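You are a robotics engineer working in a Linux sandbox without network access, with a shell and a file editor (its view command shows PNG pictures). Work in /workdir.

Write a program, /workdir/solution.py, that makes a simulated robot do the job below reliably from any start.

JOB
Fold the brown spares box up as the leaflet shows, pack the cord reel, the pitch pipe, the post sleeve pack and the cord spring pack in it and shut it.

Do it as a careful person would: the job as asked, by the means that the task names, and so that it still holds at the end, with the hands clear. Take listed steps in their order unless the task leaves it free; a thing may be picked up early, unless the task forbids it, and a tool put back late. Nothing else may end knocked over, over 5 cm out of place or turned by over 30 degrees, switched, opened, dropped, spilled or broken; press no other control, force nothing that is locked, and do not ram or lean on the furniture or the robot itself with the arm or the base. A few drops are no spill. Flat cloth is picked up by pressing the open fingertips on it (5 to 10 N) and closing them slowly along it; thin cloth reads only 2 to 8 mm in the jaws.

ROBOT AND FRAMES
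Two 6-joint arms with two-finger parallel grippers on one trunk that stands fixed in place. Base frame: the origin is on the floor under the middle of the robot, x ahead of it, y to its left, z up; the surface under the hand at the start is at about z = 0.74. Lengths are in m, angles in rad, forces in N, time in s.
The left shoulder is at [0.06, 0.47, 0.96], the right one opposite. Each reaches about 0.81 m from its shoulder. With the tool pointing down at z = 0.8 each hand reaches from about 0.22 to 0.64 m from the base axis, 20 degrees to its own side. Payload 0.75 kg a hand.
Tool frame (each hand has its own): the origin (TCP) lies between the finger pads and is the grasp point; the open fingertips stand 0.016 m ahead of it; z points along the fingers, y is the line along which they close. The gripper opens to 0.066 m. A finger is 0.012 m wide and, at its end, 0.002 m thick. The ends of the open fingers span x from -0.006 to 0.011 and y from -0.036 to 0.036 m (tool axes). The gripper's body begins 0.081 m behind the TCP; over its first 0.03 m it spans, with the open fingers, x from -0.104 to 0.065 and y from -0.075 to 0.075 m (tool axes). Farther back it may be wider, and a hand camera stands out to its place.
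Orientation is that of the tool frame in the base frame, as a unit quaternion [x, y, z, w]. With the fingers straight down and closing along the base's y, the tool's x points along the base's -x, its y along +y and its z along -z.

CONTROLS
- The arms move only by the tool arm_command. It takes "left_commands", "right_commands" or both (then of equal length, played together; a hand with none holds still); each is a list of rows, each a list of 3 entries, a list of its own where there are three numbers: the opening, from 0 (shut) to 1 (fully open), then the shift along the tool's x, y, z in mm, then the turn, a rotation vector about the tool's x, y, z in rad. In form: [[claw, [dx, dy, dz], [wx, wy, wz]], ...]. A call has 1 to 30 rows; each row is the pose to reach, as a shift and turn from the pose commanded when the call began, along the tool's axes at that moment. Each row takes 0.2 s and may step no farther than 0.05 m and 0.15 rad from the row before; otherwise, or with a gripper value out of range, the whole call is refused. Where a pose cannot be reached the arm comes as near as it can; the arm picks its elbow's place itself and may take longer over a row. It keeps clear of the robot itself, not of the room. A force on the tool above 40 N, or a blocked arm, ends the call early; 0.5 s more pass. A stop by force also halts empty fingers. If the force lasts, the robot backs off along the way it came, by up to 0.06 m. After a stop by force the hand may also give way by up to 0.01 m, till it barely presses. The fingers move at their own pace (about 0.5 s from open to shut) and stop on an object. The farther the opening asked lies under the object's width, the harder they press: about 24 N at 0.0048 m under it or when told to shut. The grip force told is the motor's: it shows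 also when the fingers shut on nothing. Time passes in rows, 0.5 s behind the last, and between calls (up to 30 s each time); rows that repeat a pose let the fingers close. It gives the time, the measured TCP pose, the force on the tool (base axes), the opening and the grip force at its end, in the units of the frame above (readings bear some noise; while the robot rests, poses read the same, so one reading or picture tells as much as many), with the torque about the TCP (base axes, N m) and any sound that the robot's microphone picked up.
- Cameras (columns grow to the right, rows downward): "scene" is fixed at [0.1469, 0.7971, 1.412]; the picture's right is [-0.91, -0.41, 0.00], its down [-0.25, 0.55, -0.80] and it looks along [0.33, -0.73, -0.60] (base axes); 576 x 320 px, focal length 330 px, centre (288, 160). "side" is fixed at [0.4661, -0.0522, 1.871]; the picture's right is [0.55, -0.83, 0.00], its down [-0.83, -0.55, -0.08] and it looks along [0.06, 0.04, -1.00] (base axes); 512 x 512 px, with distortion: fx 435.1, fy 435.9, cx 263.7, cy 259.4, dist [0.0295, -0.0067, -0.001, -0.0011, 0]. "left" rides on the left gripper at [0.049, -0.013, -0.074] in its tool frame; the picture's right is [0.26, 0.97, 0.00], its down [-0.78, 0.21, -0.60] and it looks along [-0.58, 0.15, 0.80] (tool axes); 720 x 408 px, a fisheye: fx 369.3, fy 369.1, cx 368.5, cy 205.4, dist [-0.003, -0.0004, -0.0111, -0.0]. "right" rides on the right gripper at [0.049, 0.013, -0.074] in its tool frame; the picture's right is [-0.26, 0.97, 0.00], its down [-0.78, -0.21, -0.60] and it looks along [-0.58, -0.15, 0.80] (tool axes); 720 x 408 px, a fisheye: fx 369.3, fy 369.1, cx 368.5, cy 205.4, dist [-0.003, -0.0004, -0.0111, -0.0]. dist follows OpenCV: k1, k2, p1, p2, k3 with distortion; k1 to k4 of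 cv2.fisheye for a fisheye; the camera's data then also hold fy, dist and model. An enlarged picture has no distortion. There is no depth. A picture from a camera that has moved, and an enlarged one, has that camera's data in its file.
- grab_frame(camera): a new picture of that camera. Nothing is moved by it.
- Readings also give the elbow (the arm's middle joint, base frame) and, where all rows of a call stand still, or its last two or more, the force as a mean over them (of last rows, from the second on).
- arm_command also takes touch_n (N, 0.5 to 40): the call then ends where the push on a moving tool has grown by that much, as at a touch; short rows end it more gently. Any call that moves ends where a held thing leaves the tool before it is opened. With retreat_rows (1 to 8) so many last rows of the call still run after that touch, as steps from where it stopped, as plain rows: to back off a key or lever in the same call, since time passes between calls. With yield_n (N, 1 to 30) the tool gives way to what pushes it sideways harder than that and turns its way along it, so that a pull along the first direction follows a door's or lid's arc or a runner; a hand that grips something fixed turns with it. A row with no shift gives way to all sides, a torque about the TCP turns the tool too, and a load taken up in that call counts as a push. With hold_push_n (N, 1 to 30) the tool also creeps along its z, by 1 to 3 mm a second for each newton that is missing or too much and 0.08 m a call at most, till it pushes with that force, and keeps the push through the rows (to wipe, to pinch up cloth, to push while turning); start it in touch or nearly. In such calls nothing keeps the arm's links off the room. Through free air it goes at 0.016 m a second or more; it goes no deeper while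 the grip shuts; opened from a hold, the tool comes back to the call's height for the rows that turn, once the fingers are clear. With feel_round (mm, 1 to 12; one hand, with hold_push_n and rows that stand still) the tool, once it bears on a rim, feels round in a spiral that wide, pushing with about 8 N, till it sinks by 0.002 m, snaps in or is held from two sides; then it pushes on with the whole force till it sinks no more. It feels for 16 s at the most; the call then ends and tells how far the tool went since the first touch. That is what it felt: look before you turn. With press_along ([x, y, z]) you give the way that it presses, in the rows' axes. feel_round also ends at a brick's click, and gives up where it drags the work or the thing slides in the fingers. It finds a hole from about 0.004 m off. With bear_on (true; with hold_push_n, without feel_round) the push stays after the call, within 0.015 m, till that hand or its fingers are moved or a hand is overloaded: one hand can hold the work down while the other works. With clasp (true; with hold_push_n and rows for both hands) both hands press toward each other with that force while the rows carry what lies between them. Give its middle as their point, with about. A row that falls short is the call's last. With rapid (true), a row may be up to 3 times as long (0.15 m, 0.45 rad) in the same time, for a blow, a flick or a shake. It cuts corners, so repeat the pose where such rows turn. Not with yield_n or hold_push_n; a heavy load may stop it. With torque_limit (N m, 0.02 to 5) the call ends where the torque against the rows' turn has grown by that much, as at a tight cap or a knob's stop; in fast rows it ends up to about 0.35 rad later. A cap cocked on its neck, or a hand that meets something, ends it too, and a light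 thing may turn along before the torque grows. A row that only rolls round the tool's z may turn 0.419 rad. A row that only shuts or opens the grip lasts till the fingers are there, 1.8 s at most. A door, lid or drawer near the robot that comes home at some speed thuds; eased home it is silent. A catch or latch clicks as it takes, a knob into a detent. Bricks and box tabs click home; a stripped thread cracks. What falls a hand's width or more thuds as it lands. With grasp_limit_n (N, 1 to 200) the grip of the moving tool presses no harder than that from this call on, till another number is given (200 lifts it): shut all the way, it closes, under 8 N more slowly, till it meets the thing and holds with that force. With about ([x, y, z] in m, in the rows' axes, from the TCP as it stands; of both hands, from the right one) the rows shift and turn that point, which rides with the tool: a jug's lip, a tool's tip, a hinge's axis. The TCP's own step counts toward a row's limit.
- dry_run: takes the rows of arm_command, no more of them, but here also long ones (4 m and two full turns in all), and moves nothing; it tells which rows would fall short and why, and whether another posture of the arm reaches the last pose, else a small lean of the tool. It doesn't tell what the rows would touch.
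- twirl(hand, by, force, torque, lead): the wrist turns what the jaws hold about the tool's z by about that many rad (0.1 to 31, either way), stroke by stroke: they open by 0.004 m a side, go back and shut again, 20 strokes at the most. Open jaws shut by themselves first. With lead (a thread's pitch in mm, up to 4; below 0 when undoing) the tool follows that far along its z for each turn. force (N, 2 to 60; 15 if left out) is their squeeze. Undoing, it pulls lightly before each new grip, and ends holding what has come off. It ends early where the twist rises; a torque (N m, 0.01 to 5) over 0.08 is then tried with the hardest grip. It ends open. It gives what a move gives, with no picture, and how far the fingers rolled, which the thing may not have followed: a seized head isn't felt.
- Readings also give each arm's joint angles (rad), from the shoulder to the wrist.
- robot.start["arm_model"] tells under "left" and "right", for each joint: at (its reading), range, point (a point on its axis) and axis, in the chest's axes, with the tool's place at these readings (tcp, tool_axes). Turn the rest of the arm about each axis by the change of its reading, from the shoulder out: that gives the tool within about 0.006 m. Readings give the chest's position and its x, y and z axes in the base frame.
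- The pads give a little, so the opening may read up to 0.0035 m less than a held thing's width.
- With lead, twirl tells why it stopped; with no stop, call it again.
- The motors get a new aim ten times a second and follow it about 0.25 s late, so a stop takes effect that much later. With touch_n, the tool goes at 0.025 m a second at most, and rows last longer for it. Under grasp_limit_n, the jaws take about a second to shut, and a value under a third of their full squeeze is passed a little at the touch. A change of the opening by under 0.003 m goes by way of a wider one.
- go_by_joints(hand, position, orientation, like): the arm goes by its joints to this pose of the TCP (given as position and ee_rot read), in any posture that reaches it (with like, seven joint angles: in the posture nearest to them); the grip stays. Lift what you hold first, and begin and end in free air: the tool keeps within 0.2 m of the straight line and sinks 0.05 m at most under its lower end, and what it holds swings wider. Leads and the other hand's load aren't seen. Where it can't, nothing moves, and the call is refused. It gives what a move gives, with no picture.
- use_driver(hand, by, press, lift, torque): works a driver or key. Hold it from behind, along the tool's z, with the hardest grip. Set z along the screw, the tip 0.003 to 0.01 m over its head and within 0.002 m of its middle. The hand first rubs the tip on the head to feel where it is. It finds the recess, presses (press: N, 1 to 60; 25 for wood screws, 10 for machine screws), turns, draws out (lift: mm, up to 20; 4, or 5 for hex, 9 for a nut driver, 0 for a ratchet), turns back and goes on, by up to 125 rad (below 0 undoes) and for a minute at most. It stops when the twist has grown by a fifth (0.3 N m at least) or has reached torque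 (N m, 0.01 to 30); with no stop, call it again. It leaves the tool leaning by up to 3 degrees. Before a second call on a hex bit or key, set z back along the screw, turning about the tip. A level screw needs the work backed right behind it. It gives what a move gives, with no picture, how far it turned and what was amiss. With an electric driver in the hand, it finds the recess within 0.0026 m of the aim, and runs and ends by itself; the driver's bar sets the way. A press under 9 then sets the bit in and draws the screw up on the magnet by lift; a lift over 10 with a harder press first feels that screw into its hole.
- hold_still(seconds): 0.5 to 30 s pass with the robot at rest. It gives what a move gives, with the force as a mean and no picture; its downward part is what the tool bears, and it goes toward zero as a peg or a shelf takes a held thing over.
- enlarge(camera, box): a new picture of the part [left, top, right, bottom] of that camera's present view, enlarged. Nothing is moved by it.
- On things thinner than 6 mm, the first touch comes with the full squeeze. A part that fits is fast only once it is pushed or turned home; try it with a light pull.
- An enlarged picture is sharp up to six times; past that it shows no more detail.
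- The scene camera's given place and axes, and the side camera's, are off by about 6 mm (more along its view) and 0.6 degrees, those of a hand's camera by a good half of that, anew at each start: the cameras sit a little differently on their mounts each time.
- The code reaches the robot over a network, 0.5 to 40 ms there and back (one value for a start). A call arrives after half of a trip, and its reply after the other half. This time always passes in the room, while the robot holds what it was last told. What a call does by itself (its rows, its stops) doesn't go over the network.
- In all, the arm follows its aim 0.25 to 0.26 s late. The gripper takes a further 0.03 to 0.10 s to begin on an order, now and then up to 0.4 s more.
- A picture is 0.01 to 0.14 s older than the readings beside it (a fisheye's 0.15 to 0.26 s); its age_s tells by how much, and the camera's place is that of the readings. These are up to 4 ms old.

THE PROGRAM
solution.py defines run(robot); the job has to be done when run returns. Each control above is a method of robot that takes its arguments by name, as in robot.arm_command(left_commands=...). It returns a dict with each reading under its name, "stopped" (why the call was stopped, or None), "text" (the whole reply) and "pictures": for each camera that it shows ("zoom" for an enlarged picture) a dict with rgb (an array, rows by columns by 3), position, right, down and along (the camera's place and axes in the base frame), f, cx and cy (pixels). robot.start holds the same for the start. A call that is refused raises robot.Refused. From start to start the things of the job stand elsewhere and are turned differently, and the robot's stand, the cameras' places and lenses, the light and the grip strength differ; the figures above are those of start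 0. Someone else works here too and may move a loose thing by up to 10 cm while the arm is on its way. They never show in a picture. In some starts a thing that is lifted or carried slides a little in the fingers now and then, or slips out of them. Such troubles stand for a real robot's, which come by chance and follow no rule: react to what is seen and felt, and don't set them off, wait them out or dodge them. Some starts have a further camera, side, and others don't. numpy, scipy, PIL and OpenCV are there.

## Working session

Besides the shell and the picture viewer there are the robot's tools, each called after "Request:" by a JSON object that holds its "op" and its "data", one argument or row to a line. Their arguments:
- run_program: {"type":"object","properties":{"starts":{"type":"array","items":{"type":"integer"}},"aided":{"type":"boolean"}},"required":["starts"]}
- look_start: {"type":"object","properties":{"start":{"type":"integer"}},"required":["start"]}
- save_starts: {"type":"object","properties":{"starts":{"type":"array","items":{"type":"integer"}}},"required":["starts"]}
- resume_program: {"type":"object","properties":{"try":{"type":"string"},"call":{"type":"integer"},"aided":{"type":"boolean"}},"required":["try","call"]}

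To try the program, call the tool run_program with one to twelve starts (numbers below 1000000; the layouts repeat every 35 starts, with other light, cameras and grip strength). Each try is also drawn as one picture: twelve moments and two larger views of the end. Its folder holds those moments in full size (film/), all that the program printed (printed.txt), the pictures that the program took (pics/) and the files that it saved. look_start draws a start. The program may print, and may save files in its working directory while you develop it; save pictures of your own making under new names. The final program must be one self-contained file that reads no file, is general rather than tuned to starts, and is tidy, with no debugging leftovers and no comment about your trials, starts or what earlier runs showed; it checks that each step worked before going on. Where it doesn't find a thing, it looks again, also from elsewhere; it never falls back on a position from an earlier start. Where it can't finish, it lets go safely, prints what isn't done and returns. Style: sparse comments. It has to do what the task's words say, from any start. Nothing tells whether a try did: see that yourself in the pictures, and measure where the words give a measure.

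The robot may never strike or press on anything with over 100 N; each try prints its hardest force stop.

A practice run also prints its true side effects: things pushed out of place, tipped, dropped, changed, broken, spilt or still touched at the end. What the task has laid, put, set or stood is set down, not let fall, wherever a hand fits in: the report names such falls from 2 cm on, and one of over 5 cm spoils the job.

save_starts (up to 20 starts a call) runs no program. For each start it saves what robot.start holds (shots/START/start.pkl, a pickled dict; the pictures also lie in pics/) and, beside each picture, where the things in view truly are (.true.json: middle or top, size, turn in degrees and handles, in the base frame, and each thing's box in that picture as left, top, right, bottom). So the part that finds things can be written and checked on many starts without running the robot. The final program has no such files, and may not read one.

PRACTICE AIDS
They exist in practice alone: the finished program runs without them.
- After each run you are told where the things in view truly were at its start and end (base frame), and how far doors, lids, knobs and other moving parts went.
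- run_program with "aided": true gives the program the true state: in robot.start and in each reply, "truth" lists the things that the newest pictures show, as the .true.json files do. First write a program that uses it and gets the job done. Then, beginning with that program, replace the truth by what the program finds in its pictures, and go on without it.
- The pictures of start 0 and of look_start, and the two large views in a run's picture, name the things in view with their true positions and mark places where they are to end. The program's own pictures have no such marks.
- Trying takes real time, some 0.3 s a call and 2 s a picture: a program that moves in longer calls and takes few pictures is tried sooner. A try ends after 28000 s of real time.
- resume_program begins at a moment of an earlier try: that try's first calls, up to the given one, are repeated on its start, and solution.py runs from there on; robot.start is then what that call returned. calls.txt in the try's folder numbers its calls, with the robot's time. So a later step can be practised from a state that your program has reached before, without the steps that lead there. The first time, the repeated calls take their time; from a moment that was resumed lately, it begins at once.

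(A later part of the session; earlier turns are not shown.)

```bash
cd /workdir; cat src/e_fold.py
```

```text
# ---------------------------------------------------------------- folding

def ear_name(side, end):
    return f'{SIDES[side]}_{"back" if end > 0 else "front"}_ear'


def easier_roll(arm, path):
    """Of the two ways to hold the jaws, the sign that leaves the wrist more room along path(sign)."""
    def strain(sign):
        joints = [arm.solve(g.p, g.R) for g in path(sign)]
        if any(q is None for q in joints) or np.abs(np.diff(joints, axis=0)).max(initial=0) > 2.5:
            return 9
        return max(abs(q[5]) for q in joints)
    return min((1, -1), key=strain)


def tip_extent(R, way):
    return 0.006 * abs(way @ R[:, 0]) + 0.002 * abs(way @ R[:, 1])


def touching_with(R, way, p):
    """Where the tip is when its corner that is foremost along way is at p."""
    return p - R[:, :2] @ (np.sign(way @ R[:, :2]) * [0.006, 0.0015])


def standing(p, R):
    """Where the tip is when its lowest corner is at p."""
    return p + Z * tip_extent(R, Z)


def reaching(arm, points):
    """A nearly upright hand that reaches all the points."""
    way = np.mean(points, 0) - arm.shoulder
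    for roll, lean in product((0, 45, -45, 90, -90, 135, -135), sorted(range(-20, 50, 5), key=lambda lean: abs(lean - 11))):
        R = leaning(bearing(way), lean, roll)
        if all(arm.easy(p + Z * up, R) is not None for p in points for up in (0, 0.12)):
            return R
    raise Failed(f'the {arm.name} hand does not reach {points[0].round(3)}')


class Hook:
    """A hand whose fingers close across a crease. Places are those of the outer finger's pad, from the crease."""

    def __init__(self, arm, crease, out, slant, lean, length):
        self.arm, self.crease, self.out, self.slant = arm, crease, out, slant
        self.roll = {}
        for self.sign in (1, -1):
            self.lean(lean)
            q = arm.solve(self.at(length, 0).p, self.R)
            self.roll[self.sign] = 9 if q is None else abs(q[5])
        self.sign = min(self.roll, key=self.roll.get)
        self.lean(lean)

    def lean(self, degrees):
        self.R = rot(cross(self.out, Z) * -rad(degrees)) @ frame(self.slant - Z, self.out * self.sign)

    def at(self, outward, up, opening=66, force=None):
        pad = standing(self.crease + (self.out * outward + Z * up) * MM, self.R)
        return Goal(pad - self.R[:, 1] * self.sign * opening * MM / 2, self.R, opening / 66, force)

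    def measured(self):
        p, R = self.arm.pose
        pad = p + R[:, 1] * self.sign * self.arm.width / 2 - Z * tip_extent(R, Z) - self.crease
        return pad @ self.out / MM, pad[2] / MM


class Folder:
    """The moves that fold the box. Each begins and ends with the hands free."""
    pressed = stood = False

    def __init__(self, robot):
        self.rig, self.box = Rig(robot), None

    @property
    def front(self):
        return self.rig.right if self.box.mirror > 0 else self.rig.left

    @property
    def back(self):
        return self.rig.left if self.box.mirror > 0 else self.rig.right

    def approach(self, goals, height=0.1):
        """Brings the hands close, then makes sure that the box has stayed where it was."""
        self.rig.travel(goals, height)
        self.rig.settle(*goals)
        if not self.rig.sees(self.box, goals):
            raise Failed('the box has moved')

    def reaches(self, step, placed):
        rig, box = self.rig, self.box
        self.rig, self.box = Rehearsal(rig), placed
        try:
            step()
            return True
        except Failed:
            return False
        finally:
            self.rig, self.box = rig, box

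    def drag(self, to):
        """Draws the blank over the table under two fingertips."""
        box, rig = self.box, self.rig
        spots = {self.front: (0, -20), self.back: (0, 240)}
        turns = {a: reaching(a, [box.at(*s, 3), to.at(*s, 3)]) for a, s in spots.items()}

        pull = {a: unit(to.at(*s) - box.at(*s)) * 2.5 for a, s in spots.items()}
        far = max(np.linalg.norm(to.at(*s) - box.at(*s)) for s in spots.values())

        def on(share):
            b = box.changed((to.state - box.state) * share)
            return {a: [Goal(standing(b.at(*s, 3), turns[a]), force=pull[a] * (share > 0) - Z * 6.5)] for a, s in spots.items()}

        self.approach({a: Goal(box.at(*s, 20), turns[a], 0) for a, s in spots.items()})
        rig.move(on(0), speed=0.05, wait=1)
        self.note('pressed', self.front, None)
        self.note('pressed', self.back)
        for gone in [d for d in (0.006, 0.016, *np.arange(0.035, far, 0.03)) if d < far - 0.004] + [far, far]:
            rig.move(on(gone / far), speed=0.05)
            self.note('dragged', self.front, None)
            self.note('dragged', self.back, None)
            for a in spots:
                pull[a] += np.clip((a.aim[0] - a.pose[0]) * [500, 500, 0], -2.5, 2.5)
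        rig.rise(*spots)
        self.box = to

    def hold(self, arm, spot, heading, lean):
        """The goal above the spot where a hand will hold the card down."""
        self.holder, self.spot = arm, self.box.at(*spot, 3)
        return {arm: Goal(self.spot + Z * 0.015, self.box.leaning(heading, lean), 0)}

    def bear(self, force=10, against=0):
        return [Goal(standing(self.spot, self.holder.aim[1]), force=against - Z * force)]

    def start_side(self, side):
        """Pinches a back ear across its width, one finger in the slit, and turns the side up enough to leave a gap."""
        box, rig, arm = self.box, self.rig, self.back
        hook = Hook(arm, box.at(side * 96.5, 109), box.along(side, 0), box.along(0, -0.45 - 0.25 * side), 6.5, 50)
        self.approach({arm: hook.at(56.5, 12, 52), **self.hold(self.front, (side * 55, -45), 90, 35)})
        rig.move({arm: [hook.at(56.5, 0, 45.8, -Z)], self.holder: self.bear(0) + self.bear(9)}, speed=0.03, wait=1, grasp_limit_n=30)
        self.note('down', arm, None)
        rig.move({arm: [hook.at(48, 0, 45.8, -Z - hook.out * 5)]}, speed=0.03, wait=1)
        self.note('edge', arm, None)
        hook.lean(-1)
        rig.move({arm: [hook.at(48.5, 0, 45.8, -Z * 3 - hook.out * 2)]}, speed=0.03, wait=1)
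        self.note('level', arm, None)
        hook.lean(0)
        held = hook.at(48.8, 0, 45.6)
        rig.go(arm, held.p, held.R, 39 / 66, -Z * 2, wait=3)
        self.note('shut', arm, None)
        if not rig.holds(arm, 42, 48):
            rig.go(arm, grip=48.5 / 66, force=0 * Z, wait=2, grasp_limit_n=200)
            raise Failed('the finger did not find the slit')

        def rolled(degrees, opening):
            at, turn = box.at(side * 96.5, 0, 1.5), rot(cross(hook.out, Z) * rad(degrees))
            return Goal(at + turn @ (held.p - at), turn @ held.R, opening / 66, 0 * Z)

        rig.move({arm: [rolled(5, 39)]}, speed=0.02)
        rig.move({arm: [rolled(17, 39), rolled(29, 39)]}, speed=0.05, wait=5)
        self.note('rolled', arm)
        rig.move({arm: [rolled(20, 39), rolled(11, 39)]}, speed=0.06)
        rig.move({arm: [rolled(11, 48.5)]}, wait=2, grasp_limit_n=200)
        rig.go(arm, arm.aim[0] + Z * 0.015, speed=0.05)
        rig.rise(*rig.arms)
        self.box = box.bent(**{SIDES[side] + '_side': 8})

    def fold_side(self, side):
        """Hooks a side that stands a little off the table and lays it over, while the other hand holds the card down."""
        box, rig, name, length = self.box, self.rig, SIDES[side] + '_side', 50.8
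        if side > 0:
            arm, y, slant, holding = self.front, -55, 0.5, self.hold(self.back, (-30, 0), -90, 40)
        else:
            arm, y, slant, holding = self.back, 25, -0.2, self.hold(self.front, (40, -40), 90, 40)
        top, force, seconds = (160, 7, 6) if box[name] < 60 else (166, 10, 9)
        hook = Hook(arm, box.at(side * 96.5, y), box.along(side, 0), box.along(0, slant), 10, length)
        self.approach({arm: hook.at(length + 7, 20), **holding})

        def behind(angle, r, force):
            c, s = np.cos(rad(angle)), np.sin(rad(angle))
            return hook.at(r * c + 1.5 * s, r * s + 1.5 - 1.5 * c, force=force * (Z * c - hook.out * s))

        push = -hook.out * 5
        path = [hook.at(length + 7, 1.5), hook.at(length - 1, 1.5, force=push)]
        rig.move({arm: path, self.holder: self.bear(0) + self.bear(13, -push / 2)}, speed=0.04)
        path = [hook.at(length * np.cos(rad(a)) - 1, length * np.sin(rad(a)) - low, force=push + Z) for a, low in ((20, 7), (35, 8), (50, 10))]
        rig.move({arm: path}, speed=0.04)
        self.note('50', arm)
        path = [behind(angle, length - 12, 4) for angle in range(70, top, 15)] + [behind(top, length - 12, force)]
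        rig.move({arm: path, self.holder: self.bear(13, -push / 2) * 4 + self.bear(10)}, speed=0.06, wait=int(seconds * 5))
        self.note('top', arm)
        rig.move({arm: [behind(angle, length - 10, 0) for angle in (140, 120, 100, 75)]}, speed=0.1)
        rig.rise(*rig.arms)
        self.box = box.bent(**{name: 88})

    def fold_ear(self, side, end):
        """Turns an ear round its corner and pinches it towards its wall. Left short of square, it would jam the end wall."""
        box, rig = self.box, self.rig
        arm, name = self.back if end > 0 else self.front, ear_name(side, end)
        holding = self.hold(self.front, (0, -15), 90, 22) if end > 0 else self.hold(self.back, (0, 45), -90, 38)
        hook = Hook(arm, box.at(side * 96.5, end * 83.3), box.along(side, 0), box.along(0, -end * (0.65 + 0.15 * end)), 0, 0)

        def goals(*places):
            path = [hook.at(outer, 8, opening) for outer, _, opening in places]
            return [Goal(g.p + box.along(0, end * place[1]) * MM, g.R, g.grip) for g, place in zip(path, places)]

        fresh, start = box[name] < 60, min(44, 33 - 36 * np.tan(rad(box[name])))
        self.approach({arm: goals((start, 36, 66) if fresh else (8, 62, 50))[0], **holding})
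        rig.move({self.holder: self.bear(0) + self.bear(11)}, speed=0.05)
        if fresh:
            rig.move({arm: goals((min(0, start), 42, 66), (-25, 36, 66), (-40, 18, 66), (-42, -7, 66))}, speed=0.06, wait=2)
            self.note('105', arm)
            rig.move({arm: goals((-40, 62, 66), (8, 62, 50))}, speed=0.1)
            self.note('back', arm)
        rig.move({arm: goals((8, 0, 48), (6, -15, 40), (4, -28, 32), (2, -36, 19.5 - 1.5 * end if fresh else 15))}, speed=0.06, wait=26)
        self.note('pinch', arm)
        rig.move({arm: goals((5, -25, 36), (8, 0, 48), (8, 30, 48))}, speed=0.1)
        rig.rise(*rig.arms)
        self.box = box.bent(**{name: 92})

    def roll_front(self, x=55):
        """Lifts the tray by a side to get under the front panel, then raises it and rolls the inner wall over the ears."""
        box, rig, arm = self.box, self.rig, self.front
        hook = Hook(arm, box.at(x, -86.6), box.along(0, -1), 0 * Z, 45, 107)
        wall = Hook(self.back, box.at(96.5, 35), box.along(1, 0), box.along(0, -0.8), 0, 0)

        def way(degrees):
            return A([np.cos(rad(degrees)), np.sin(rad(degrees))])

        def inner(wall, top, roll, s):
            return A([0, 1.5]) + 50.9 * way(wall) + 6.8 * way(wall + top) + s * way(wall + roll) + 1.5 * way(wall + roll - 90)

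        def behind(wall, top, roll, opening):
            tip = inner(wall, top, roll, 49) - 12 * way(max(wall + roll, 66))
            return hook.at(*(tip - opening * way(135)), opening)

        def astride(top, roll, lean, s):
            tip, across = inner(90, top, roll, s), way(-lean)
            corner = A([1.5, 53.5]) - tip
            opening = max((1.5 - tip[0]) / across[0], corner @ across - 0.08 * corner @ way(90 - lean))
            hook.lean(lean)
            return hook.at(*(tip + across * opening), opening, -Z * 3)

        self.approach({arm: hook.at(122, 12, 0), self.back: wall.at(15, 28, 30)})
        rig.move({self.back: [wall.at(1.5, 28, 0)]}, wait=3)
        rig.move({self.back: [wall.at(1.5, 62, 0)]}, speed=0.05, wait=1)
        rig.move({arm: [hook.at(116, 7, 0), hook.at(100, 7, 0)]}, speed=0.05)
        self.note('under', arm)
        rig.move({arm: [behind(13, 4, 6, 0), behind(20, 6, 10, 0)], self.back: [wall.at(1.5, 40, 0), wall.at(1.5, 28, 0, -Z * 4)]}, speed=0.04)
        rig.move({arm: [behind(34, 9, 16, 0), behind(50, 10, 17, 0), behind(70, 10, 17, 20), behind(90, 10, 17, 40)]}, speed=0.05)
        self.note(17, arm)
        rig.move({arm: [behind(90, 35, 45, 52), behind(90, 62, 72, 60)]}, speed=0.05)
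        self.note(72, arm)
        for top, roll, lean, s in (85, 96, 32, 40), (96, 120, 18, 43), (96, 140, 5, 45), (96, 155, -2, 46):
            rig.move({arm: [astride(top, roll, lean, s)]}, speed=0.05)
            self.note(roll, arm)
        hook.lean(-5)
        rig.move({arm: [hook.at(1.5, 11, 27, 0 * Z)]}, speed=0.05)
        self.squeeze_wall(hook)
        rig.move({arm: [hook.at(8, 14, 24, 0 * Z)], self.back: [wall.at(12, 28, 24, 0 * Z)]}, wait=3)
        self.note('open', arm)
        rig.rise(*rig.arms)
        self.box = box.bent(**{name: 90 for name in PANELS if 'front' in name or name.endswith(('side', 'top', 'inner_wall'))})

    def squeeze_wall(self, hook):
        """Squeezes the rolled wall and rocks the jaws, which draws the tabs over their slots and down."""
        rig, arm = self.rig, hook.arm
        hook.lean(5)
        rig.move({arm: [Goal(grip=0), Goal(hook.at(1.5, 11, 10).p, hook.R, force=0 * Z)]}, speed=0.03, wait=2)
        self.note('squeezed', arm)
        for _ in range(5):
            if rig.holds(arm, 0, 9.3):
                break
            rig.go(arm, wait=3)
            self.note('more', arm)
        hook.lean(-7)
        rig.move({arm: [Goal(R=hook.R), Goal(force=-Z * 6)]}, speed=0.03, wait=2)
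        self.note('rocked', arm)

    def press_tabs(self):
        box, rig, arm = self.box, self.rig, self.front
        top = box.at(0, -81, 54)
        along = Hook(arm, top, box.along(1, 0), 0 * Z, 0, 0)
        self.approach({arm: Goal(top + Z * 0.012, along.R, 0.6)})
        rig.move({arm: [Goal(top, force=-Z * 13)]}, speed=0.04, wait=6)
        self.note('press', arm)
        rig.rise(arm)
        self.pressed = rig.clicks > 1
        if not self.pressed:
            across = Hook(arm, box.at(45, -86.6), box.along(0, -1), 0 * Z, 0, 0)
            self.approach({arm: across.at(12, 13, 34)})
            self.squeeze_wall(across)
            rig.move({arm: [across.at(8, 14, 24, 0 * Z)]}, wait=3)
            rig.rise(arm)

    def side_grasp(self, box, sign):
        R = frame(box.along(0, 0.5, -1), box.along(sign, 0))
        return Goal(standing(box.at(96.5, -36, 26), R), R, 0, 0 * Z)

    def take_side(self, later=()):
        """The front hand takes the far side between its jaws, pointing to the lid, and bears down on it."""
        rig, arm = self.rig, self.front
        sign = easier_roll(arm, lambda sign: [self.side_grasp(b, sign) for b in (self.box, *later)])
        grasp = self.side_grasp(self.box, sign)
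        self.approach({arm: Goal(grasp.p, grasp.R, 0.55)})
        rig.move({arm: [grasp]}, wait=3)
        self.note('side taken', arm)
        if not rig.holds(arm, 1, 6):
            raise Failed('the side is not between the jaws')
        rig.go(arm, force=-Z * 5, speed=0.05)
        return sign

    def leave_side(self):
        self.rig.go(self.front, force=0 * Z, speed=0.05)
        self.rig.go(self.front, grip=0.45, wait=3)
        self.rig.rise(self.front)

    def slide(self, to):
        """Moves the tray over the table by its far side."""
        way = [self.box.changed((to.state - self.box.state) * share) for share in np.linspace(0, 1, 7)]
        sign = self.take_side(way)
        self.rig.move({self.front: [self.side_grasp(b, sign) for b in way]}, speed=0.08, wait=1, carrying=True)
        self.box = to
        self.leave_side()

    def lift_lid(self, x=58):
        """Tips the tray to get a finger under the end of the lid, then pushes that past upright, so that it stays up."""
        box, rig, arm = self.box, self.rig, self.back
        end = 300 if box['flap'] > 30 else 342
        hook = Hook(arm, box.at(x, end), box.along(0, 1), 0 * Z, 45, 0)

        def tipped(degrees, force=0):
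            edge, turn = box.at(-98, 0), rot(cross(box.along(1, 0), Z) * rad(degrees * (box['back_wall'] + box['lid'] < 20)))
            return Goal(edge + turn @ (grasp.p - edge), turn @ grasp.R, force=-Z * force)

        def behind(wall, lid, under, lean, clear=0):
            hook.lean(lean)
            return Goal(box.bent(back_wall=wall, lid=lid).on('lid', x, end - under, -3 - clear), hook.R, 0, 0 * Z)

        grasp = self.side_grasp(box, self.take_side())
        rig.swing({arm: hook.at(17, 200, 0)})
        rig.move({arm: [hook.at(17, 22, 0)]})
        rig.move({self.front: [tipped(8), tipped(16)]}, speed=0.06, wait=1, carrying=True)
        self.note('tipped', self.front, pic=True)
        rig.move({arm: [hook.at(-9, 20, 0), hook.at(-14, 42, 0)]}, speed=0.06)
        rig.move({arm: [behind(10, 6, 13, 45, 12), behind(18, 12, 13, 45, 8)], self.front: [tipped(8), tipped(0, 5)]}, speed=0.06)
        stages = [behind(28, 19, 16, 45, 3), behind(40, 29, 18, 48), behind(51, 38, 17, 52), behind(64, 48, 15, 56)]
        rig.move({arm: stages}, speed=0.1, wait=30)
        self.note('steep', arm)
        rig.move({arm: stages[-2::-1] + [behind(20, 14, 16, 45), behind(20, 14, -35, 45)]})
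        rig.rise(arm, height=0.22)
        self.box = box.bent(back_wall=28, lid=23)
        self.leave_side()

    def push_lid(self, x):
        """Pushes the lid over close to its crease, so that the back wall stands first; the other hand backs the box."""
        box, rig = self.box, self.rig
        stop = Hook(self.front, box.at(x, -88), box.along(0, -1), 0 * Z, 52, 0)
        push = Hook(self.back, box.at(x, 88), box.along(0, 1), 0 * Z, 45, 0)
        clear = max(150, box.local(box.outlines())[:, 1].max() - 55)

        def pushing(wall, lid, up, force):
            shape = box.bent(back_wall=wall, lid=lid)
            return Goal(shape.on('lid', x, 137.5 + up, 0), push.R, 0, shape.way('lid', 0, 0, 1) * force)

        rig.swing({self.back: push.at(clear + 20, 260, 0)})
        rig.move({self.back: [push.at(clear, 100, 0)]})
        self.approach({self.front: stop.at(12, 30, 0), self.back: push.at(clear, 19, 0)})
        rig.move({self.front: [stop.at(2, 30, 0)], self.back: [push.at(65, 19, 0), push.at(63, 42, 0)]}, speed=0.1)
        self.note('behind', self.back, pic=True)
        push.lean(50)
        for wall, lid, up, force in (52, 32, 17, 1), (68, 37, 17, 2), (85, 41, 17, 3), (90, 45, 18, 4), (90, 54, 25, 4), (90, 62, 34, 3.5):
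            rig.move({self.back: [pushing(wall, lid, up, force)], self.front: [Goal(force=box.along(0, 0.7 * force))]}, speed=0.05)
            self.note(f'{wall} {lid}', self.back)
        self.box = box.bent(back_wall=90, lid=62)
        return stop, push

    def stand_back_wall(self):
        """Holds wall and lid up till their creases have set."""
        stop, push = self.push_lid(50)
        self.rig.go(self.back, wait=35)
        self.note('held', self.back, pic=True)
        self.rig.move({self.back: [push.at(35, 62, 0, 0 * Z), push.at(150, 60, 0), push.at(190, 120, 0), push.at(190, 270, 0)],
                       self.front: [stop.at(2, 30, 0, 0 * Z), stop.at(15, 30, 0)]}, speed=0.1)
        self.box, self.stood = self.box.bent(back_wall=44, lid=33), True

    def bend(self, panel, spot, pointing, stages, seconds, rest, away, slack=0):
        """Pinches a panel of the raised lid and turns it about its crease through the stages (hinge angles)."""
        box, rig, arm = self.box, self.rig, self.back

        def holding(b, sign, grip=0, back=0):
            R = frame(b.way(panel, *pointing), b.way(panel, 0, 0, sign))
            return Goal(b.on(panel, *spot) - R[:, 2] * back * MM, R, grip)

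        shapes = [box.bent(**stage) for stage in stages if stage[panel] > box[panel] + 5]
        sign = easier_roll(arm, lambda sign: [holding(b, sign) for b in [box] + shapes])
        ready = holding(box, sign, 1, 75)
        self.take_side()
        rig.swing({arm: Goal(ready.p + Z * 0.055 + box.along(0, 0.06), ready.R, 1)})
        rig.move({arm: [ready, holding(box, sign, 1)]})
        self.note('before', arm, shape=box)
        rig.move({arm: [Goal(grip=0)]}, wait=4)
        self.note('pinched', arm)
        if not rig.holds(arm, 1, 12):
            raise Failed('the card is not between the jaws')
        rig.move({arm: [holding(b, sign) for b in shapes]}, speed=0.08, wait=int(seconds * 5))
        self.note('bent', arm, pic=True, shape=shapes[-1])
        self.box = box.bent(**{panel: rest})
        back = [holding(b, sign) for b in shapes[-2::-1] if b[panel] > rest + 10]
        eased = holding(self.box.bent(lid=box['lid'] - slack), sign)
        rig.move({arm: back + [eased]}, speed=0.1)
        rig.move({arm: [Goal(grip=0.5)]}, wait=2)
        rig.move({arm: [Goal(holding(self.box, sign, back=back_off).p) for back_off in (0, away)]})
        self.note('free', arm, shape=self.box)
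        rig.rise(arm, height=0.28)
        self.leave_side()

    def bend_wing(self, side):
        wing = SIDES[side] + '_wing'
        self.bend(wing, (side * 125, 263), (-side * 0.5, -1), [{wing: a} for a in (25, 50, 75, 95, 115, 135, 147, 158)], 8, 92, 70)

    def bend_flap(self):
        wall, lid = self.box['back_wall'], self.box['lid']
        drop = max(0, wall + lid - 39)
        stages = [dict(flap=flap, back_wall=wall - drop * share * 0.1, lid=lid - drop * share * 0.9)
                  for flap, share in ((25, 0.14), (50, 0.35), (75, 0.6), (97, 0.8), (118, 1))]
        self.bend('flap', (-40, 316), (0.5, -1), stages, 4, 65, 42, 0.7 * drop)

    def tuck_flap(self):
        """One jaw takes the lid over while the other turns the flap in; the second hand backs the box."""
        box, rig, arm = self.box, self.rig, self.front
        tuck = Hook(arm, box.at(0, -88), box.along(0, -1), 0 * Z, 15, 0)
        stop = Hook(self.back, box.at(0, 88), box.along(0, 1), 0 * Z, 50, 0)

        def on_lid(lid, behind, lean, opening, force):
            _, y, z = box.local(box.bent(lid=lid).on('lid', 0, 300.5 - behind, 0))
            tuck.lean(lean)
            return tuck.at(opening * np.cos(rad(lean)) - 88 - y, z - opening * np.sin(rad(lean)), opening, force)

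        def astride(lid, flap, push=0, down=0):
            lean = max(6, lid - 63)
            across, deep = 37 * np.cos(rad(lean + 90 - lid)), 37 * np.sin(rad(lean + 90 - lid))
            ahead = ((deep - 1.5) * np.cos(rad(flap)) + 1.5) / np.sin(rad(flap))
            return on_lid(lid, across - ahead, lean, 37, box.along(0, push, -down))

        rig.move({arm: [Goal(force=0 * Z), tuck.at(45, 40, 0), tuck.at(40, 170, 37), on_lid(48, 14, 6, 37, 0 * Z)]})
        rig.move({arm: [on_lid(51, 14, 6, 37, 0 * Z)]}, speed=0.06)
        rig.settle(arm, within=0.002)
        self.note('above', arm, pic=True, shape=box)
        rig.move({arm: [on_lid(60, 15, 6, 37, 0 * Z), astride(69, 55, 0, 0.5)]}, speed=0.06)
        self.note('caught', arm, pic=True)
        rig.move({self.back: [stop.at(-20, 85, 0, 0 * Z), stop.at(14, 62, 0), stop.at(10, 45, 0), stop.at(-1, 45, 0)]}, speed=0.08)
        self.note('backed', self.back)
        for lid, flap, force in (70, 85, 2.5), (70, 106, 4.5), (75, 108, 4.5), (80.5, 104, 4):
            rig.move({arm: [astride(lid, flap, force, 1)], self.back: [Goal(force=box.along(0, -force))]}, speed=0.04)
            self.note(f'{lid} {flap}', arm)
        rig.make_up(arm, -Z)
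        self.note('deep', arm, pic=True)
        self.note('stop', self.back)
        down = -arm.force[2]
        rig.move({arm: [astride(80.5, 88, 0, down)], self.back: [Goal(force=0 * Z)]}, speed=0.02)
        self.note('eased', arm, pic=True)
        self.note('stop', self.back)
        rig.move({arm: [on_lid(83, 30, 0, 37, -Z * down)]}, speed=0.03)
        self.note('turned', arm, pic=True)
        rig.move({arm: [on_lid(90.5, 33, -5, 37, -Z * 0.5)]}, speed=0.03)
        rig.make_up(arm, -Z)
        rig.move({arm: [Goal()]}, wait=40)
        self.note('pressed', arm, pic=True)
        rig.move({arm: [on_lid(80, 33, -5, 37, 0 * Z)], self.back: [stop.at(12, 46, 0)]}, speed=0.04)
        self.note('free', arm, pic=True)
        rig.rise(*rig.arms, height=0.12)
        self.box = box.bent(back_wall=89, lid=91, flap=88)
```

```bash
cd /workdir; cat src/d_view.py src/f_pack.py
```

```text
# ---------------------------------------------------------------- seeing

COARSE = 3


class View:
    """A picture with its camera. Colours are counted from that of the green table."""

    def __init__(self, picture, name, arm, errors):
        self.name, self.arm, self.data = name, arm, picture
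        u, _, vt = np.linalg.svd(np.column_stack([picture['right'], picture['down'], picture['along']]))
        self.mount = A(picture['position'], float), u @ vt
        if arm is not None:
            self.motors, self.load = arm.motors.copy(), arm.load(arm.motors)
            p, R = arm.chain(self.motors)[:2]
            self.mount = R.T @ (self.mount[0] - p), R.T @ self.mount[1]
        self.place(errors)

        image = picture['rgb'].astype(np.float32)
        soft = cv2.GaussianBlur(image, (0, 0), 1.0) + 3
        warm, yellow, bright = np.log(soft[..., 0] / soft[..., 1]), np.log(soft[..., 1] / soft[..., 2]), soft.max(2)
        green = (warm < -0.14) & (yellow > 0.06) & (bright > 55)
        usual = [np.median(c[green]) for c in (warm, yellow, bright)] if green.mean() > 0.01 else [-0.25, 0.21, 130]
        self.warm, self.yellow, self.bright = warm - usual[0], yellow - usual[1], bright / usual[2]
        self.table = (self.warm < 0.13) & (np.abs(self.yellow) < 0.17) & (self.bright > 0.42) & (self.bright < 1.5)
        self.card = (self.warm > 0.27) & (self.warm < 0.75) & (self.yellow > 0.02) & (self.yellow < 0.45) & (self.bright > 0.5)
        self.pale = (self.bright > 1.15) & (self.yellow < 0) & (self.warm < 0.33)
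        self.plain, self.shade = self.table | (self.warm > 0.27), np.log(self.bright)
        self.tan = cv2.GaussianBlur(2 * image[..., 0] - image[..., 1] * np.exp(usual[0] + 0.2), (0, 0), 0.6) / usual[2]
        votes = self.card - np.maximum(self.table, 0.8 * self.pale).astype(np.float32)
        self.votes = cv2.resize(votes, None, fx=1 / COARSE, fy=1 / COARSE, interpolation=cv2.INTER_AREA)

    def pose_with(self, errors):
        if self.arm is None:
            return self.mount[0] + errors[:3], rot(errors[3:]) @ self.mount[1]
        p, R = self.arm.chain(self.motors + self.arm.offset(self.motors, errors, self.load))[:2]
        return p + R @ (self.mount[0] + errors[10:13]), R @ rot(errors[13:16]) @ self.mount[1]

    def place(self, errors):
        self.p, self.R = self.pose_with(errors)

    def project(self, points, pose=None):
        p, R = pose or (self.p, self.R)
        v, d = (points - p) @ R, self.data
        r = np.hypot(v[..., 0], v[..., 1]) + 1e-12
        t = np.minimum(np.arctan2(r, v[..., 2]), 1.35)
        scale = (t * np.polyval([*d['dist'][::-1], 1], t * t) if d.get('model') == 'fisheye' else np.tan(t)) / r
        return np.stack([d['f'] * v[..., 0] * scale + d['cx'], d.get('fy', d['f']) * v[..., 1] * scale + d['cy']], -1)

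    def covered(self, box):
        """The coarse votes under the box's silhouette, from 1 for card to -1 for table."""
        mask = painted((self.project(box.outlines()) - (COARSE - 1) / 2) / COARSE, self.votes.shape)
        return self.votes[mask > 0]

    def pixel(self, p):
        return np.linalg.norm(p - self.p) / self.data['f']


def sample(image, uv, order=0):
    return map_coordinates(image, [uv[..., 1], uv[..., 0]], order=order)


def climb(score, x, steps, halvings):
    best = score(x)
    for _ in range(halvings):
        better = True
        while better:
            better = False
            for step in (*steps, *-steps):
                while (new := score(x + step)) > best:
                    best, x, better = new, x + step, True
        steps = steps / 2
    return x, best


def gauss_newton(residuals, x, spread, scale):
    """Robust fit; spread is the standard deviation of a zero-mean prior on x."""
    for _ in range(2):
        r = residuals(x)
        J = np.column_stack([(residuals(x + d) - r) / 1e-5 for d in np.eye(len(x)) * 1e-5])
        w = 1 / (1 + (r / scale) ** 2) / scale ** 2
        x = x - np.linalg.solve(J.T @ (J * w[:, None]) + np.diag(1 / spread ** 2), J.T @ (w * r) + x / spread ** 2)
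    return x


class Edges:
    """Where a view shows the step from card to table, sought across the expected silhouette."""

    def __init__(self, view, box, reach):
        panels, places, along = EDGES
        points = box.points(panels, places)
        sight = view.p - points
        facing = np.sum(box.frames[0][panels, :, 2] * sight, 1) / np.linalg.norm(sight, axis=1) / MM
        places = places + np.sign(facing)[:, None] * Z * 1.5
        uv, ahead, outside = (view.project(box.points(panels, places + d)) for d in (0, along, np.cross(along, Z)))
        n = (ahead - uv)[:, ::-1] * [1, -1] / (np.linalg.norm(ahead - uv, axis=1)[:, None] + 1e-9)
        n *= np.sign(np.sum(n * (outside - uv), 1))[:, None]
        mask = painted(view.project(box.outlines()), view.card.shape)
        free = np.flatnonzero((np.abs(facing) > 0.12) & (sample(mask, uv + 4 * n) + sample(mask, uv + 8 * n) == 0))

        s = np.arange(-reach - 8, reach + 8.1, 0.5)
        line = uv[free, None] + n[free, None] * s[None, :, None]
        card, table, tan = sample(view.card, line), sample(view.table, line), sample(view.tan, line, 1)
        k = np.arange(16, len(s) - 16)
        drop = tan[:, k - 2] - tan[:, k + 2]
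        likely = drop * (card[:, k - 6] & table[:, k + 14])
        best = likely.argmax(1)
        i = np.flatnonzero((likely.max(1) > 0.12) & (best > 0) & (best < len(k) - 1))
        a, b, c = (drop[i, best[i] + d] for d in (-1, 0, 1))
        shift = s[k][best[i]] + np.clip(0.25 * (a - c) / (a - 2 * b + c - 1e-9), -0.5, 0.5)
        i = free[i]
        self.view, self.panels, self.places, self.n = view, panels[i], places[i], n[i]
        self.uv = uv[i] + n[i] * shift[:, None]

    def misses(self, box, pose=None, shift=0):
        return np.sum((self.view.project(box.points(self.panels, self.places), pose) + shift - self.uv) * self.n, 1)


ARM_SPREAD = A([0.015] * 3 + [0.03] * 3 + [0.002, 0.003, 0.005, 0.005] + [0.003] * 3 + [0.007] * 3)
SPREADS = {'left': ARM_SPREAD, 'right': ARM_SPREAD, 'scene': A([0.008] * 3 + [0.01] * 3)}


def calibrate(views, box, errors, reaches):
    """Fits the flat blank's place and the errors of joints and cameras to its outline in all views."""
    spread = np.concatenate([[0.05, 0.05, 0.2], *SPREADS.values()])
    ends = np.cumsum([3, *map(len, SPREADS.values())])
    part = {name: slice(a, b) for name, a, b in zip(SPREADS, ends, ends[1:])}
    x = np.concatenate([np.zeros(3), *(errors[name] for name in SPREADS)])

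    def residuals(x):
        moved = box.placed(box.pose + x[:3])
        return np.concatenate([e.misses(moved, e.view.pose_with(x[part[e.view.name]])) for e in edges])

    for reach in reaches:
        edges = [Edges(v, box.placed(box.pose + x[:3]), reach) for v in views]
        x = gauss_newton(residuals, x, spread, max(1.0, reach / 5))
        for v in views:
            v.place(x[part[v.name]])
    return box.placed(box.pose + x[:3]), {name: x[part[name]] for name in SPREADS}, np.abs(residuals(x))


def past_fingers(views):
    """The pixels of a hand's camera that its open fingers leave free, from views of different places."""
    hidden = np.mean([~v.table & (v.bright < 0.6) for v in views], 0) > 0.8
    return cv2.dilate(hidden.astype(np.uint8), np.ones((9, 9))) == 0


def overlap(views, box):
    return sum(v.covered(box).sum() * ((v.p[2] - TABLE) / v.data['f']) ** 2 for v in views)


def misfit(views, box):
    """The share of the silhouette that shows the table rather than card."""
    votes = np.concatenate([v.covered(box) for v in views])
    return (np.sum(votes < -0.9) + 20) / (np.sum(np.abs(votes) > 0.9) + 20)


def roughly(views, box, loose=()):
    """Moves the box and its loose creases till it covers the most card and the least table."""
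    def score(b):
        if not all(-70 * ('ear' in name or name == 'flap') - 3 <= b[name] <= 125 for name in loose):
            return -np.inf
        return overlap(views, b) - 2e-6 * np.abs(b.state - expected)[3:].sum()

    expected, one = box.state, np.eye(len(box.state))
    steps = [one[0] * 0.012, one[1] * 0.012, one[2] * 0.05]
    box = box.changed(climb(lambda by: score(box.changed(by)), 0 * one[0], A(steps), 2)[0])
    for name in loose:
        k = 3 + INDEX[name]
        box = max([box] + [box.bent(**{name: a}) for a in range(-60, 121, 10)], key=score)
        steps += [one[k] * 8] + [(one[k] - one[3 + INDEX[child]]) * 8 for child in loose if PANELS[child][0] == name]
    return box.changed(climb(lambda by: score(box.changed(by)), 0 * one[0], A(steps), 3)[0])


def exactly(views, box, loose=()):
    """Fits the box to the edges; each view may sit a pixel off."""
    creases = [6.0 if name in loose else 1.0 if abs(box[name]) > 2 else 1e-3 for name in PANELS]
    spread, n = np.r_[0.01, 0.01, 0.05, creases, [0.6] * 2 * len(views)], len(box.state)
    x = np.zeros(len(spread))

    def residuals(x):
        moved = box.changed(x[:n])
        return np.concatenate([e.misses(moved, shift=shift) for e, shift in zip(edges, x[n:].reshape(-1, 2))])

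    for reach in 10, 6, 4:
        edges = [Edges(v, box.changed(x[:n]), reach) for v in views]
        x = gauss_newton(residuals, x, spread, max(1.0, reach / 4))
    return box.changed(x[:n] * [1, 1, 1, *(name in loose for name in PANELS)]), np.abs(residuals(x))


def contrast(views, box, name):
    """How plainly the views show a standing panel's free edges, also in front of other card."""
    panels, places, along = EDGES
    own = (panels == INDEX[name]) & ((places[:, :2] - PANELS[name][1]) @ PANELS[name][2] > 5)
    piece = np.r_[0, np.cumsum(np.abs(np.diff(along[own], axis=0)).sum(1) > 0.6)]
    points, ahead = (box.points(INDEX[name], places[own] + d) for d in (0, along[own]))
    total = 0
    for v in views:
        uv, pixel = v.project(points), v.pixel(points[0])
        n = (v.project(ahead) - uv)[:, ::-1] * [1, -1]
        length, r = np.linalg.norm(n, axis=1) + 1e-9, 1.5 + 0.0015 / pixel
        n /= length[:, None]
        clear = np.all([sample(v.plain, uv + n * s) for s in (r + 2, -r - 2)], 0)
        weight = (points[:, 2] > TABLE + 0.008) * clear * length * pixel / MM
        for image in v.shade, v.warm:
            step = np.clip(sample(image, uv + n * r, 1) - sample(image, uv - n * r, 1), -0.4, 0.4)
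            total += np.abs(np.bincount(piece, weight * step)).sum()
    return total


def plainest(views, box, name, expected):
    """The angle at which a panel's edges are best seen."""
    angles = np.arange(-70.0 if name.endswith('_ear') else 20.0, 126, 2)
    scores = A([contrast(views, box.bent(**{name: a}), name) for a in angles])
    return angles[np.argmax(scores / (1 + 0.4 * np.tanh(((angles - expected) / 30) ** 2)))]


CELL = 0.004
GRID = np.stack(np.meshgrid(np.arange(0.1, 0.9, CELL), np.arange(-0.76, 0.76, CELL), [TABLE], indexing='ij'), -1)[:, :, 0]


def from_above(views, shows, height=0.0):
    """Which cells of the table any view shows as asked."""
    return np.any([sample(shows(v), v.project(GRID + Z * height)) for v in views], 0)


def cells(points):
    return np.round((A(points) - GRID[0, 0])[..., 1::-1] / CELL).astype(np.int32)


def ring(inner, outer):
    r = np.hypot(*np.mgrid[-14:15, -14:15]) * CELL
    kernel = (r >= inner) & (r < outer)
    return lambda mask: cv2.filter2D(mask.astype(np.float32), -1, kernel / kernel.sum(), borderType=cv2.BORDER_CONSTANT)


def find_box(views, box):
    """Looks for a box of this shape all over the table."""
    card = from_above(views, lambda v: v.card) & ~from_above(views, lambda v: v.table | v.pale)
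    card = cv2.blur((card & (GRID[..., 0] < 0.7)).astype(np.float32), (51, 51))
    middle = GRID[card >= 0.9 * card.max()].mean(0)
    tries = [Box(np.r_[0, 0, yaw, box.state[3:]]) for yaw in rad(np.arange(5, 360, 20))]
    tries = [b.placed([*(middle - b.outlines().mean(0))[:2], b.pose[2]]) for b in tries]
    score = partial(overlap, views)
    tries = [roughly(views, b) for mirror in (1, -1) for b in sorted((b for b in tries if b.mirror == mirror), key=score)[-2:]]
    return max(tries, key=score)


class Item:
    def __init__(self, name, size, colour):
        self.name, self.size, self.colour = name, A(size) * MM, colour
        self.round = size[0] == size[1]
        self.p, self.yaw, self.packed = None, 0.0, False

    def corners(self, x, y, yaw):
        turns = np.arange(20) * np.pi / 10
        outline = np.c_[np.cos(turns), np.sin(turns)] if self.round else A([[1, 1], [-1, 1], [-1, -1], [1, -1]])
        return A([[(*corner, z) for corner in outline / 2] for z in (0.1, 1)]) * self.size @ rot_z(yaw).T + [x, y, TABLE]

    def lies_there(self, view):
        top = self.corners(*self.p[:2], self.yaw)[1]
        return sample(view.table, view.project(0.75 * top + 0.25 * top.mean(0))).mean() < 0.3

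    def votes(self, view):
        """For each pixel, 1 where it may show the thing, -1 where it shows something else, else 0."""
        other = np.any([view.table, view.card] + [COLOURS[c](view) for c in COLOURS if c not in (self.colour, 'black')], 0)
        if view.arm is None and self.colour == 'black':
            return -1.0 * other
        votes = np.where(COLOURS[self.colour](view), 1.0, np.where(other, -1.0, view.pale * 0.5))
        return votes * view.arm.sight if view.arm else votes

    def find(self, views):
        """Looks for its colour with something else all round, then fits its shape."""
        radius, score, votes = self.size[0] / 2, 0, [self.votes(v) for v in views]
        for v, vote in zip(views, votes):
            vote = sample(vote, v.project(GRID + Z * self.size[2]))
            inside = ring(0, 0.85 * self.size[1] / 2 + 0.002 * (not self.round))
            share, around = inside(vote), ring(radius + 0.008, radius + 0.02)(vote < 0)
            own = np.minimum(1, inside(vote == 1) / (0.6 if self.round else 0.2))
            score += np.where(share > 0, share * own * around ** 2, share / 4)
        self.score = score.max()
        if score.max() < 0.2:
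            return False
        p = GRID[np.unravel_index(score.argmax(), score.shape)]
        patches = []
        for v, vote in zip(views, votes):
            u, w = v.project(p + Z * self.size[2]).astype(int)
            half = int(0.07 / v.pixel(p))
            if 0 < u < vote.shape[1] and 0 < w < vote.shape[0]:
                part = np.s_[max(w - half, 0):w + half, max(u - half, 0):u + half]
                patches.append((v, vote[part], [part[1].start, part[0].start]))

        def covered(x):
            total, corners = 0, self.corners(*x)
            for v, votes, origin in patches:
                uv = np.round((v.project(corners) - origin) * 16).astype(np.int32)
                for outline in cv2.convexHull(uv.reshape(-1, 2)), uv[1]:
                    total += np.sum(votes * cv2.fillConvexPoly(np.zeros(votes.shape, np.uint8), outline, 1, shift=4))
            return total

        seeds = [A([*p[:2], yaw]) for yaw in ([0] if self.round else rad(np.arange(0, 180, 20)))]
        x = max(seeds, key=covered)
        steps = [rot_z(x[2] + a)[:, 0] * 0.004 for a in rad([0, 90, 45, 135])] + [Z * 0.14] * (not self.round)
        x = climb(covered, x, A(steps), 4)[0]
        self.p, self.yaw = A([*x[:2], TABLE]), x[2]
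        return True


COLOURS = {
    'black': lambda v: (v.bright < 1.15) & (v.warm > 0.1) & (v.warm < 0.4) & (np.abs(v.yellow + 0.18) < 0.2) & ~v.table,
    'red': lambda v: (v.warm > 0.8) | (v.warm > 0.45) & (v.yellow < -0.05),
    'yellow': lambda v: (v.yellow > 0.45) & (v.warm > 0.15) & (v.warm < 0.6) & (v.bright > 0.6),
    'blue': lambda v: (v.yellow < -0.4) & (v.warm < 0.1) & (v.bright > 0.45),
}
ITEMS = [('cord reel', (50, 50, 22), 'black'), ('pitch pipe', (53, 53, 18), 'red'),
         ('post sleeve pack', (70, 42, 20), 'yellow'), ('cord spring pack', (62, 36, 18), 'blue')]


# ---------------------------------------------------------------- packing

OVER_THINGS, OVER_WALLS = 0.034, 0.064


def gripping(p, R):
    """Where the fingertips are when they hold a thing whose foot is at p."""
    return p + R[:, 2] * [1, 1, 0] * 0.007 + Z * (0.005 + 0.02 * abs(R[2, 1]))


def looking(p, R):
    return gripping(p, R) + R @ [0.018, 0, -0.085]


def carries(arm, R, route, turn):
    """Whether the arm follows the route without a jump, turning the thing on the first leg."""
    poses = [(route[0] + (route[1] - route[0]) * s, rot_z(turn * s) @ R) for s in np.linspace(0, 1, 9)]
    joints = [arm.easy(gripping(p, R), R) for p, R in poses + [(p, poses[-1][1]) for p in route[2:]]]
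    return all(q is not None for q in joints) and np.abs(np.diff(joints, axis=0)).max() < 1


class Packer(Folder):
    """Picks the things up and sets them down. A grasp is the hand's orientation, which turns with the thing."""

    def __init__(self, robot):
        super().__init__(robot)
        self.items = [Item(*row) for row in ITEMS]

    def others(self, item):
        return [i for i in self.items if i is not item and i.p is not None]

    def grasps(self, arm, item, most=45):
        """The grasps that the arm reaches, each with its cost; the most upright and roomy first."""
        tops = [i.corners(*i.p[:2], i.yaw)[1] for i in self.others(item)]
        card = self.box.points(*EDGES[:2])[::3]
        near = np.vstack([[Z * 9], card[card[:, 2] > TABLE + 0.01], *tops, *((c + np.roll(c, 1, 0)) / 2 for c in tops)])
        headings = range(0, 360, 20) if item.round else np.degrees(item.yaw) + A([0, 180])
        found = []
        for heading, lean, tilt in product(headings, range(-min(most, 30), most + 1, 5), (0, 6, -6, 12, -12)[:5 if most else 1]):
            R = leaning(heading, lean) @ rot(X * rad(tilt))
            q = arm.easy(gripping(item.p, R), R)
            if q is not None and all(arm.easy(p, R) is not None for p in (gripping(item.p + Z * 0.04, R), looking(item.p, R))):
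                tips = [item.p + Z * 0.015 + R[:, 1] * s * (item.size[1] / 2 + 0.012) for s in (1, -1)]
                room = cdist(np.vstack([tips, arm.body(q)]), near).min()
                found.append((abs(lean) + 3 * abs(tilt) + 2 * abs(q[5]) + 1500 * max(0, 0.022 - room), R))
        return sorted(found, key=lambda grasp: grasp[0])

    def carry(self, item, plan):
        """plan() gives the arm, the grasp, the route of the thing's foot, and its turn about the vertical."""
        rig, was = self.rig, item.p
        arm, R = plan()[:2]
        rig.rise(arm, height=0.12)
        if not item.find(rig.look_from({arm: Goal(looking(item.p, R), R, 1)})):
            item.p = None
            raise Failed(f'the {item.name} is not where it was')
        if np.linalg.norm(item.p - was) > 0.015:
            raise Failed(f'the {item.name} has moved')

        arm, R, route, turn = plan()
        at, opening = gripping(item.p, R), min(1, (item.size[1] + 0.017) / FULL_OPEN)
        rig.swing({arm: Goal(at - R[:, 2] * 0.06, R, opening)})
        rig.go(arm, at - R[:, 2] * 0.03)
        rig.settle(arm)
        if not item.lies_there(rig.look(arm)):
            raise Failed(f'the {item.name} has moved')
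        rig.go(arm, at, speed=0.06)
        rig.go(arm, grip=0, wait=4)
        item.p, down = None, rot_z(turn) @ R
        self.check_grip(arm, item)
        rig.move({arm: [Goal(at + Z * 0.01), Goal(gripping(route[0], R))]}, speed=0.06, carrying=True)
        rig.move({arm: [Goal(gripping(p, down), down) for p in route[1:-1]]}, speed=0.12, carrying=True)
        rig.settle(arm, within=0.002)
        self.check_grip(arm, item)
        rig.go(arm, gripping(route[-1], down), force=-Z, speed=0.06, carrying=True, wait=1)
        rig.make_up(arm, -Z, 3)
        self.check_grip(arm, item)
        rig.go(arm, grip=(item.size[1] + 0.009) / FULL_OPEN, force=0 * Z, wait=3)
        item.p, item.yaw = A([*route[-1][:2], TABLE]), item.yaw + turn
        rig.go(arm, arm.aim[0] - down[:, 2] * 0.03, speed=0.08)
        rig.rise(arm, height=0.12)

    def check_grip(self, arm, item):
        self.note_item(f'width {arm.width * 1000:.1f}', item)
        if not -0.006 < arm.width - item.size[1] < 0.003:
            raise Failed(f'the {item.name} is not between the jaws')

    def by_nearness(self, item):
        return sorted(self.rig.arms, key=lambda a: np.linalg.norm(a.shoulder - item.p))

    def upright(self, item, within):
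        arm = self.by_nearness(item)[0]
        return np.linalg.norm((item.p - arm.shoulder)[:2]) < within and bool(self.grasps(arm, item, 0))

    def set_aside(self, item, room):
        """Sets it down on the nearest cell of room where a hand can take it from above."""
        def plan():
            arm = self.by_nearness(item)[0]
            reach = np.linalg.norm((GRID - arm.shoulder)[..., :2], axis=2)
            apart = [np.linalg.norm(GRID - i.p, axis=2) > 0.095 for i in self.others(item)]
            spots = GRID[np.all([room, reach > 0.23, reach < 0.53, GRID[..., 1] * arm.side > 0, *apart], 0)]
            spots = spots[np.argsort(np.linalg.norm(spots - item.p, axis=1))]
            for (_, R), to in product(self.grasps(arm, item)[:3], spots[::20]):
                turn = wrap(rad(bearing(to - arm.shoulder) - bearing(item.p - arm.shoulder)))
                route = [item.p + Z * OVER_THINGS, to + Z * OVER_THINGS, to]
                if carries(arm, R, route, turn):
                    return arm, R, route, turn
            raise Failed(f'no place is found to set the {item.name} aside')
        if self.grasps(self.by_nearness(item)[0], item):
            self.carry(item, plan)
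        else:
            self.draw_near(item)

    def draw_near(self, item):
        """Draws a thing that no grasp reaches towards the middle of the arm's range, under a fingertip."""
        rig, arm = self.rig, self.by_nearness(item)[0]
        top = item.p + Z * item.size[2]
        to = top + unit((arm.home - top) * [1, 1, 0]) * 0.06
        R, item.p = reaching(arm, [top, to]), None
        rig.travel({arm: Goal(standing(top + Z * 0.015, R), R, 0)}, height=0.12)
        rig.move({arm: [Goal(standing(top, R), force=-Z * 4), Goal(standing(to, R))]}, speed=0.05)
        rig.rise(arm)

    def put_in(self, item):
        """Brings it in over a side, well in front of the wings, with the hand's large camera turned from the lid."""
        box = self.box

        def plan():
            taken = [i.p for i in self.others(item) if i.packed]
            slots = product((37, -37) if item.round else (46, -46), (31, -28))
            free = [slot for slot in slots if all(np.linalg.norm(box.at(*slot) - p) > 0.045 for p in taken)]
            across, side = box.along(1, 0) if item.round else box.along(0, 1), np.sign(box.local(item.p)[0])
            for arm in self.by_nearness(item):
                ways = [(cost, R, wrap(rad(bearing(across * s) - bearing(R[:, 1]))))
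                        for cost, R in self.grasps(arm, item, 0) for s in (1, -1)]
                ways.sort(key=lambda way: way[0] + 4 * abs(way[2]))
                for (x, y), (_, R, turn) in product(sorted(free, key=lambda slot: -slot[0] * side), ways):
                    route = [item.p + Z * OVER_THINGS, box.at(side * 155, -25) + Z * OVER_THINGS]
                    route += [box.at(*spot) + Z * OVER_WALLS for spot in ((side * 155, -25), (x, -25), (x, y))] + [box.at(x, y, 3)]
                    if rot_z(turn) @ R[:, 0] @ box.along(0, 1) > -0.5 and carries(arm, R, route, turn):
                        return arm, R, route, turn
            raise Failed(f'no hand takes the {item.name} to the box')
        self.carry(item, plan)
```

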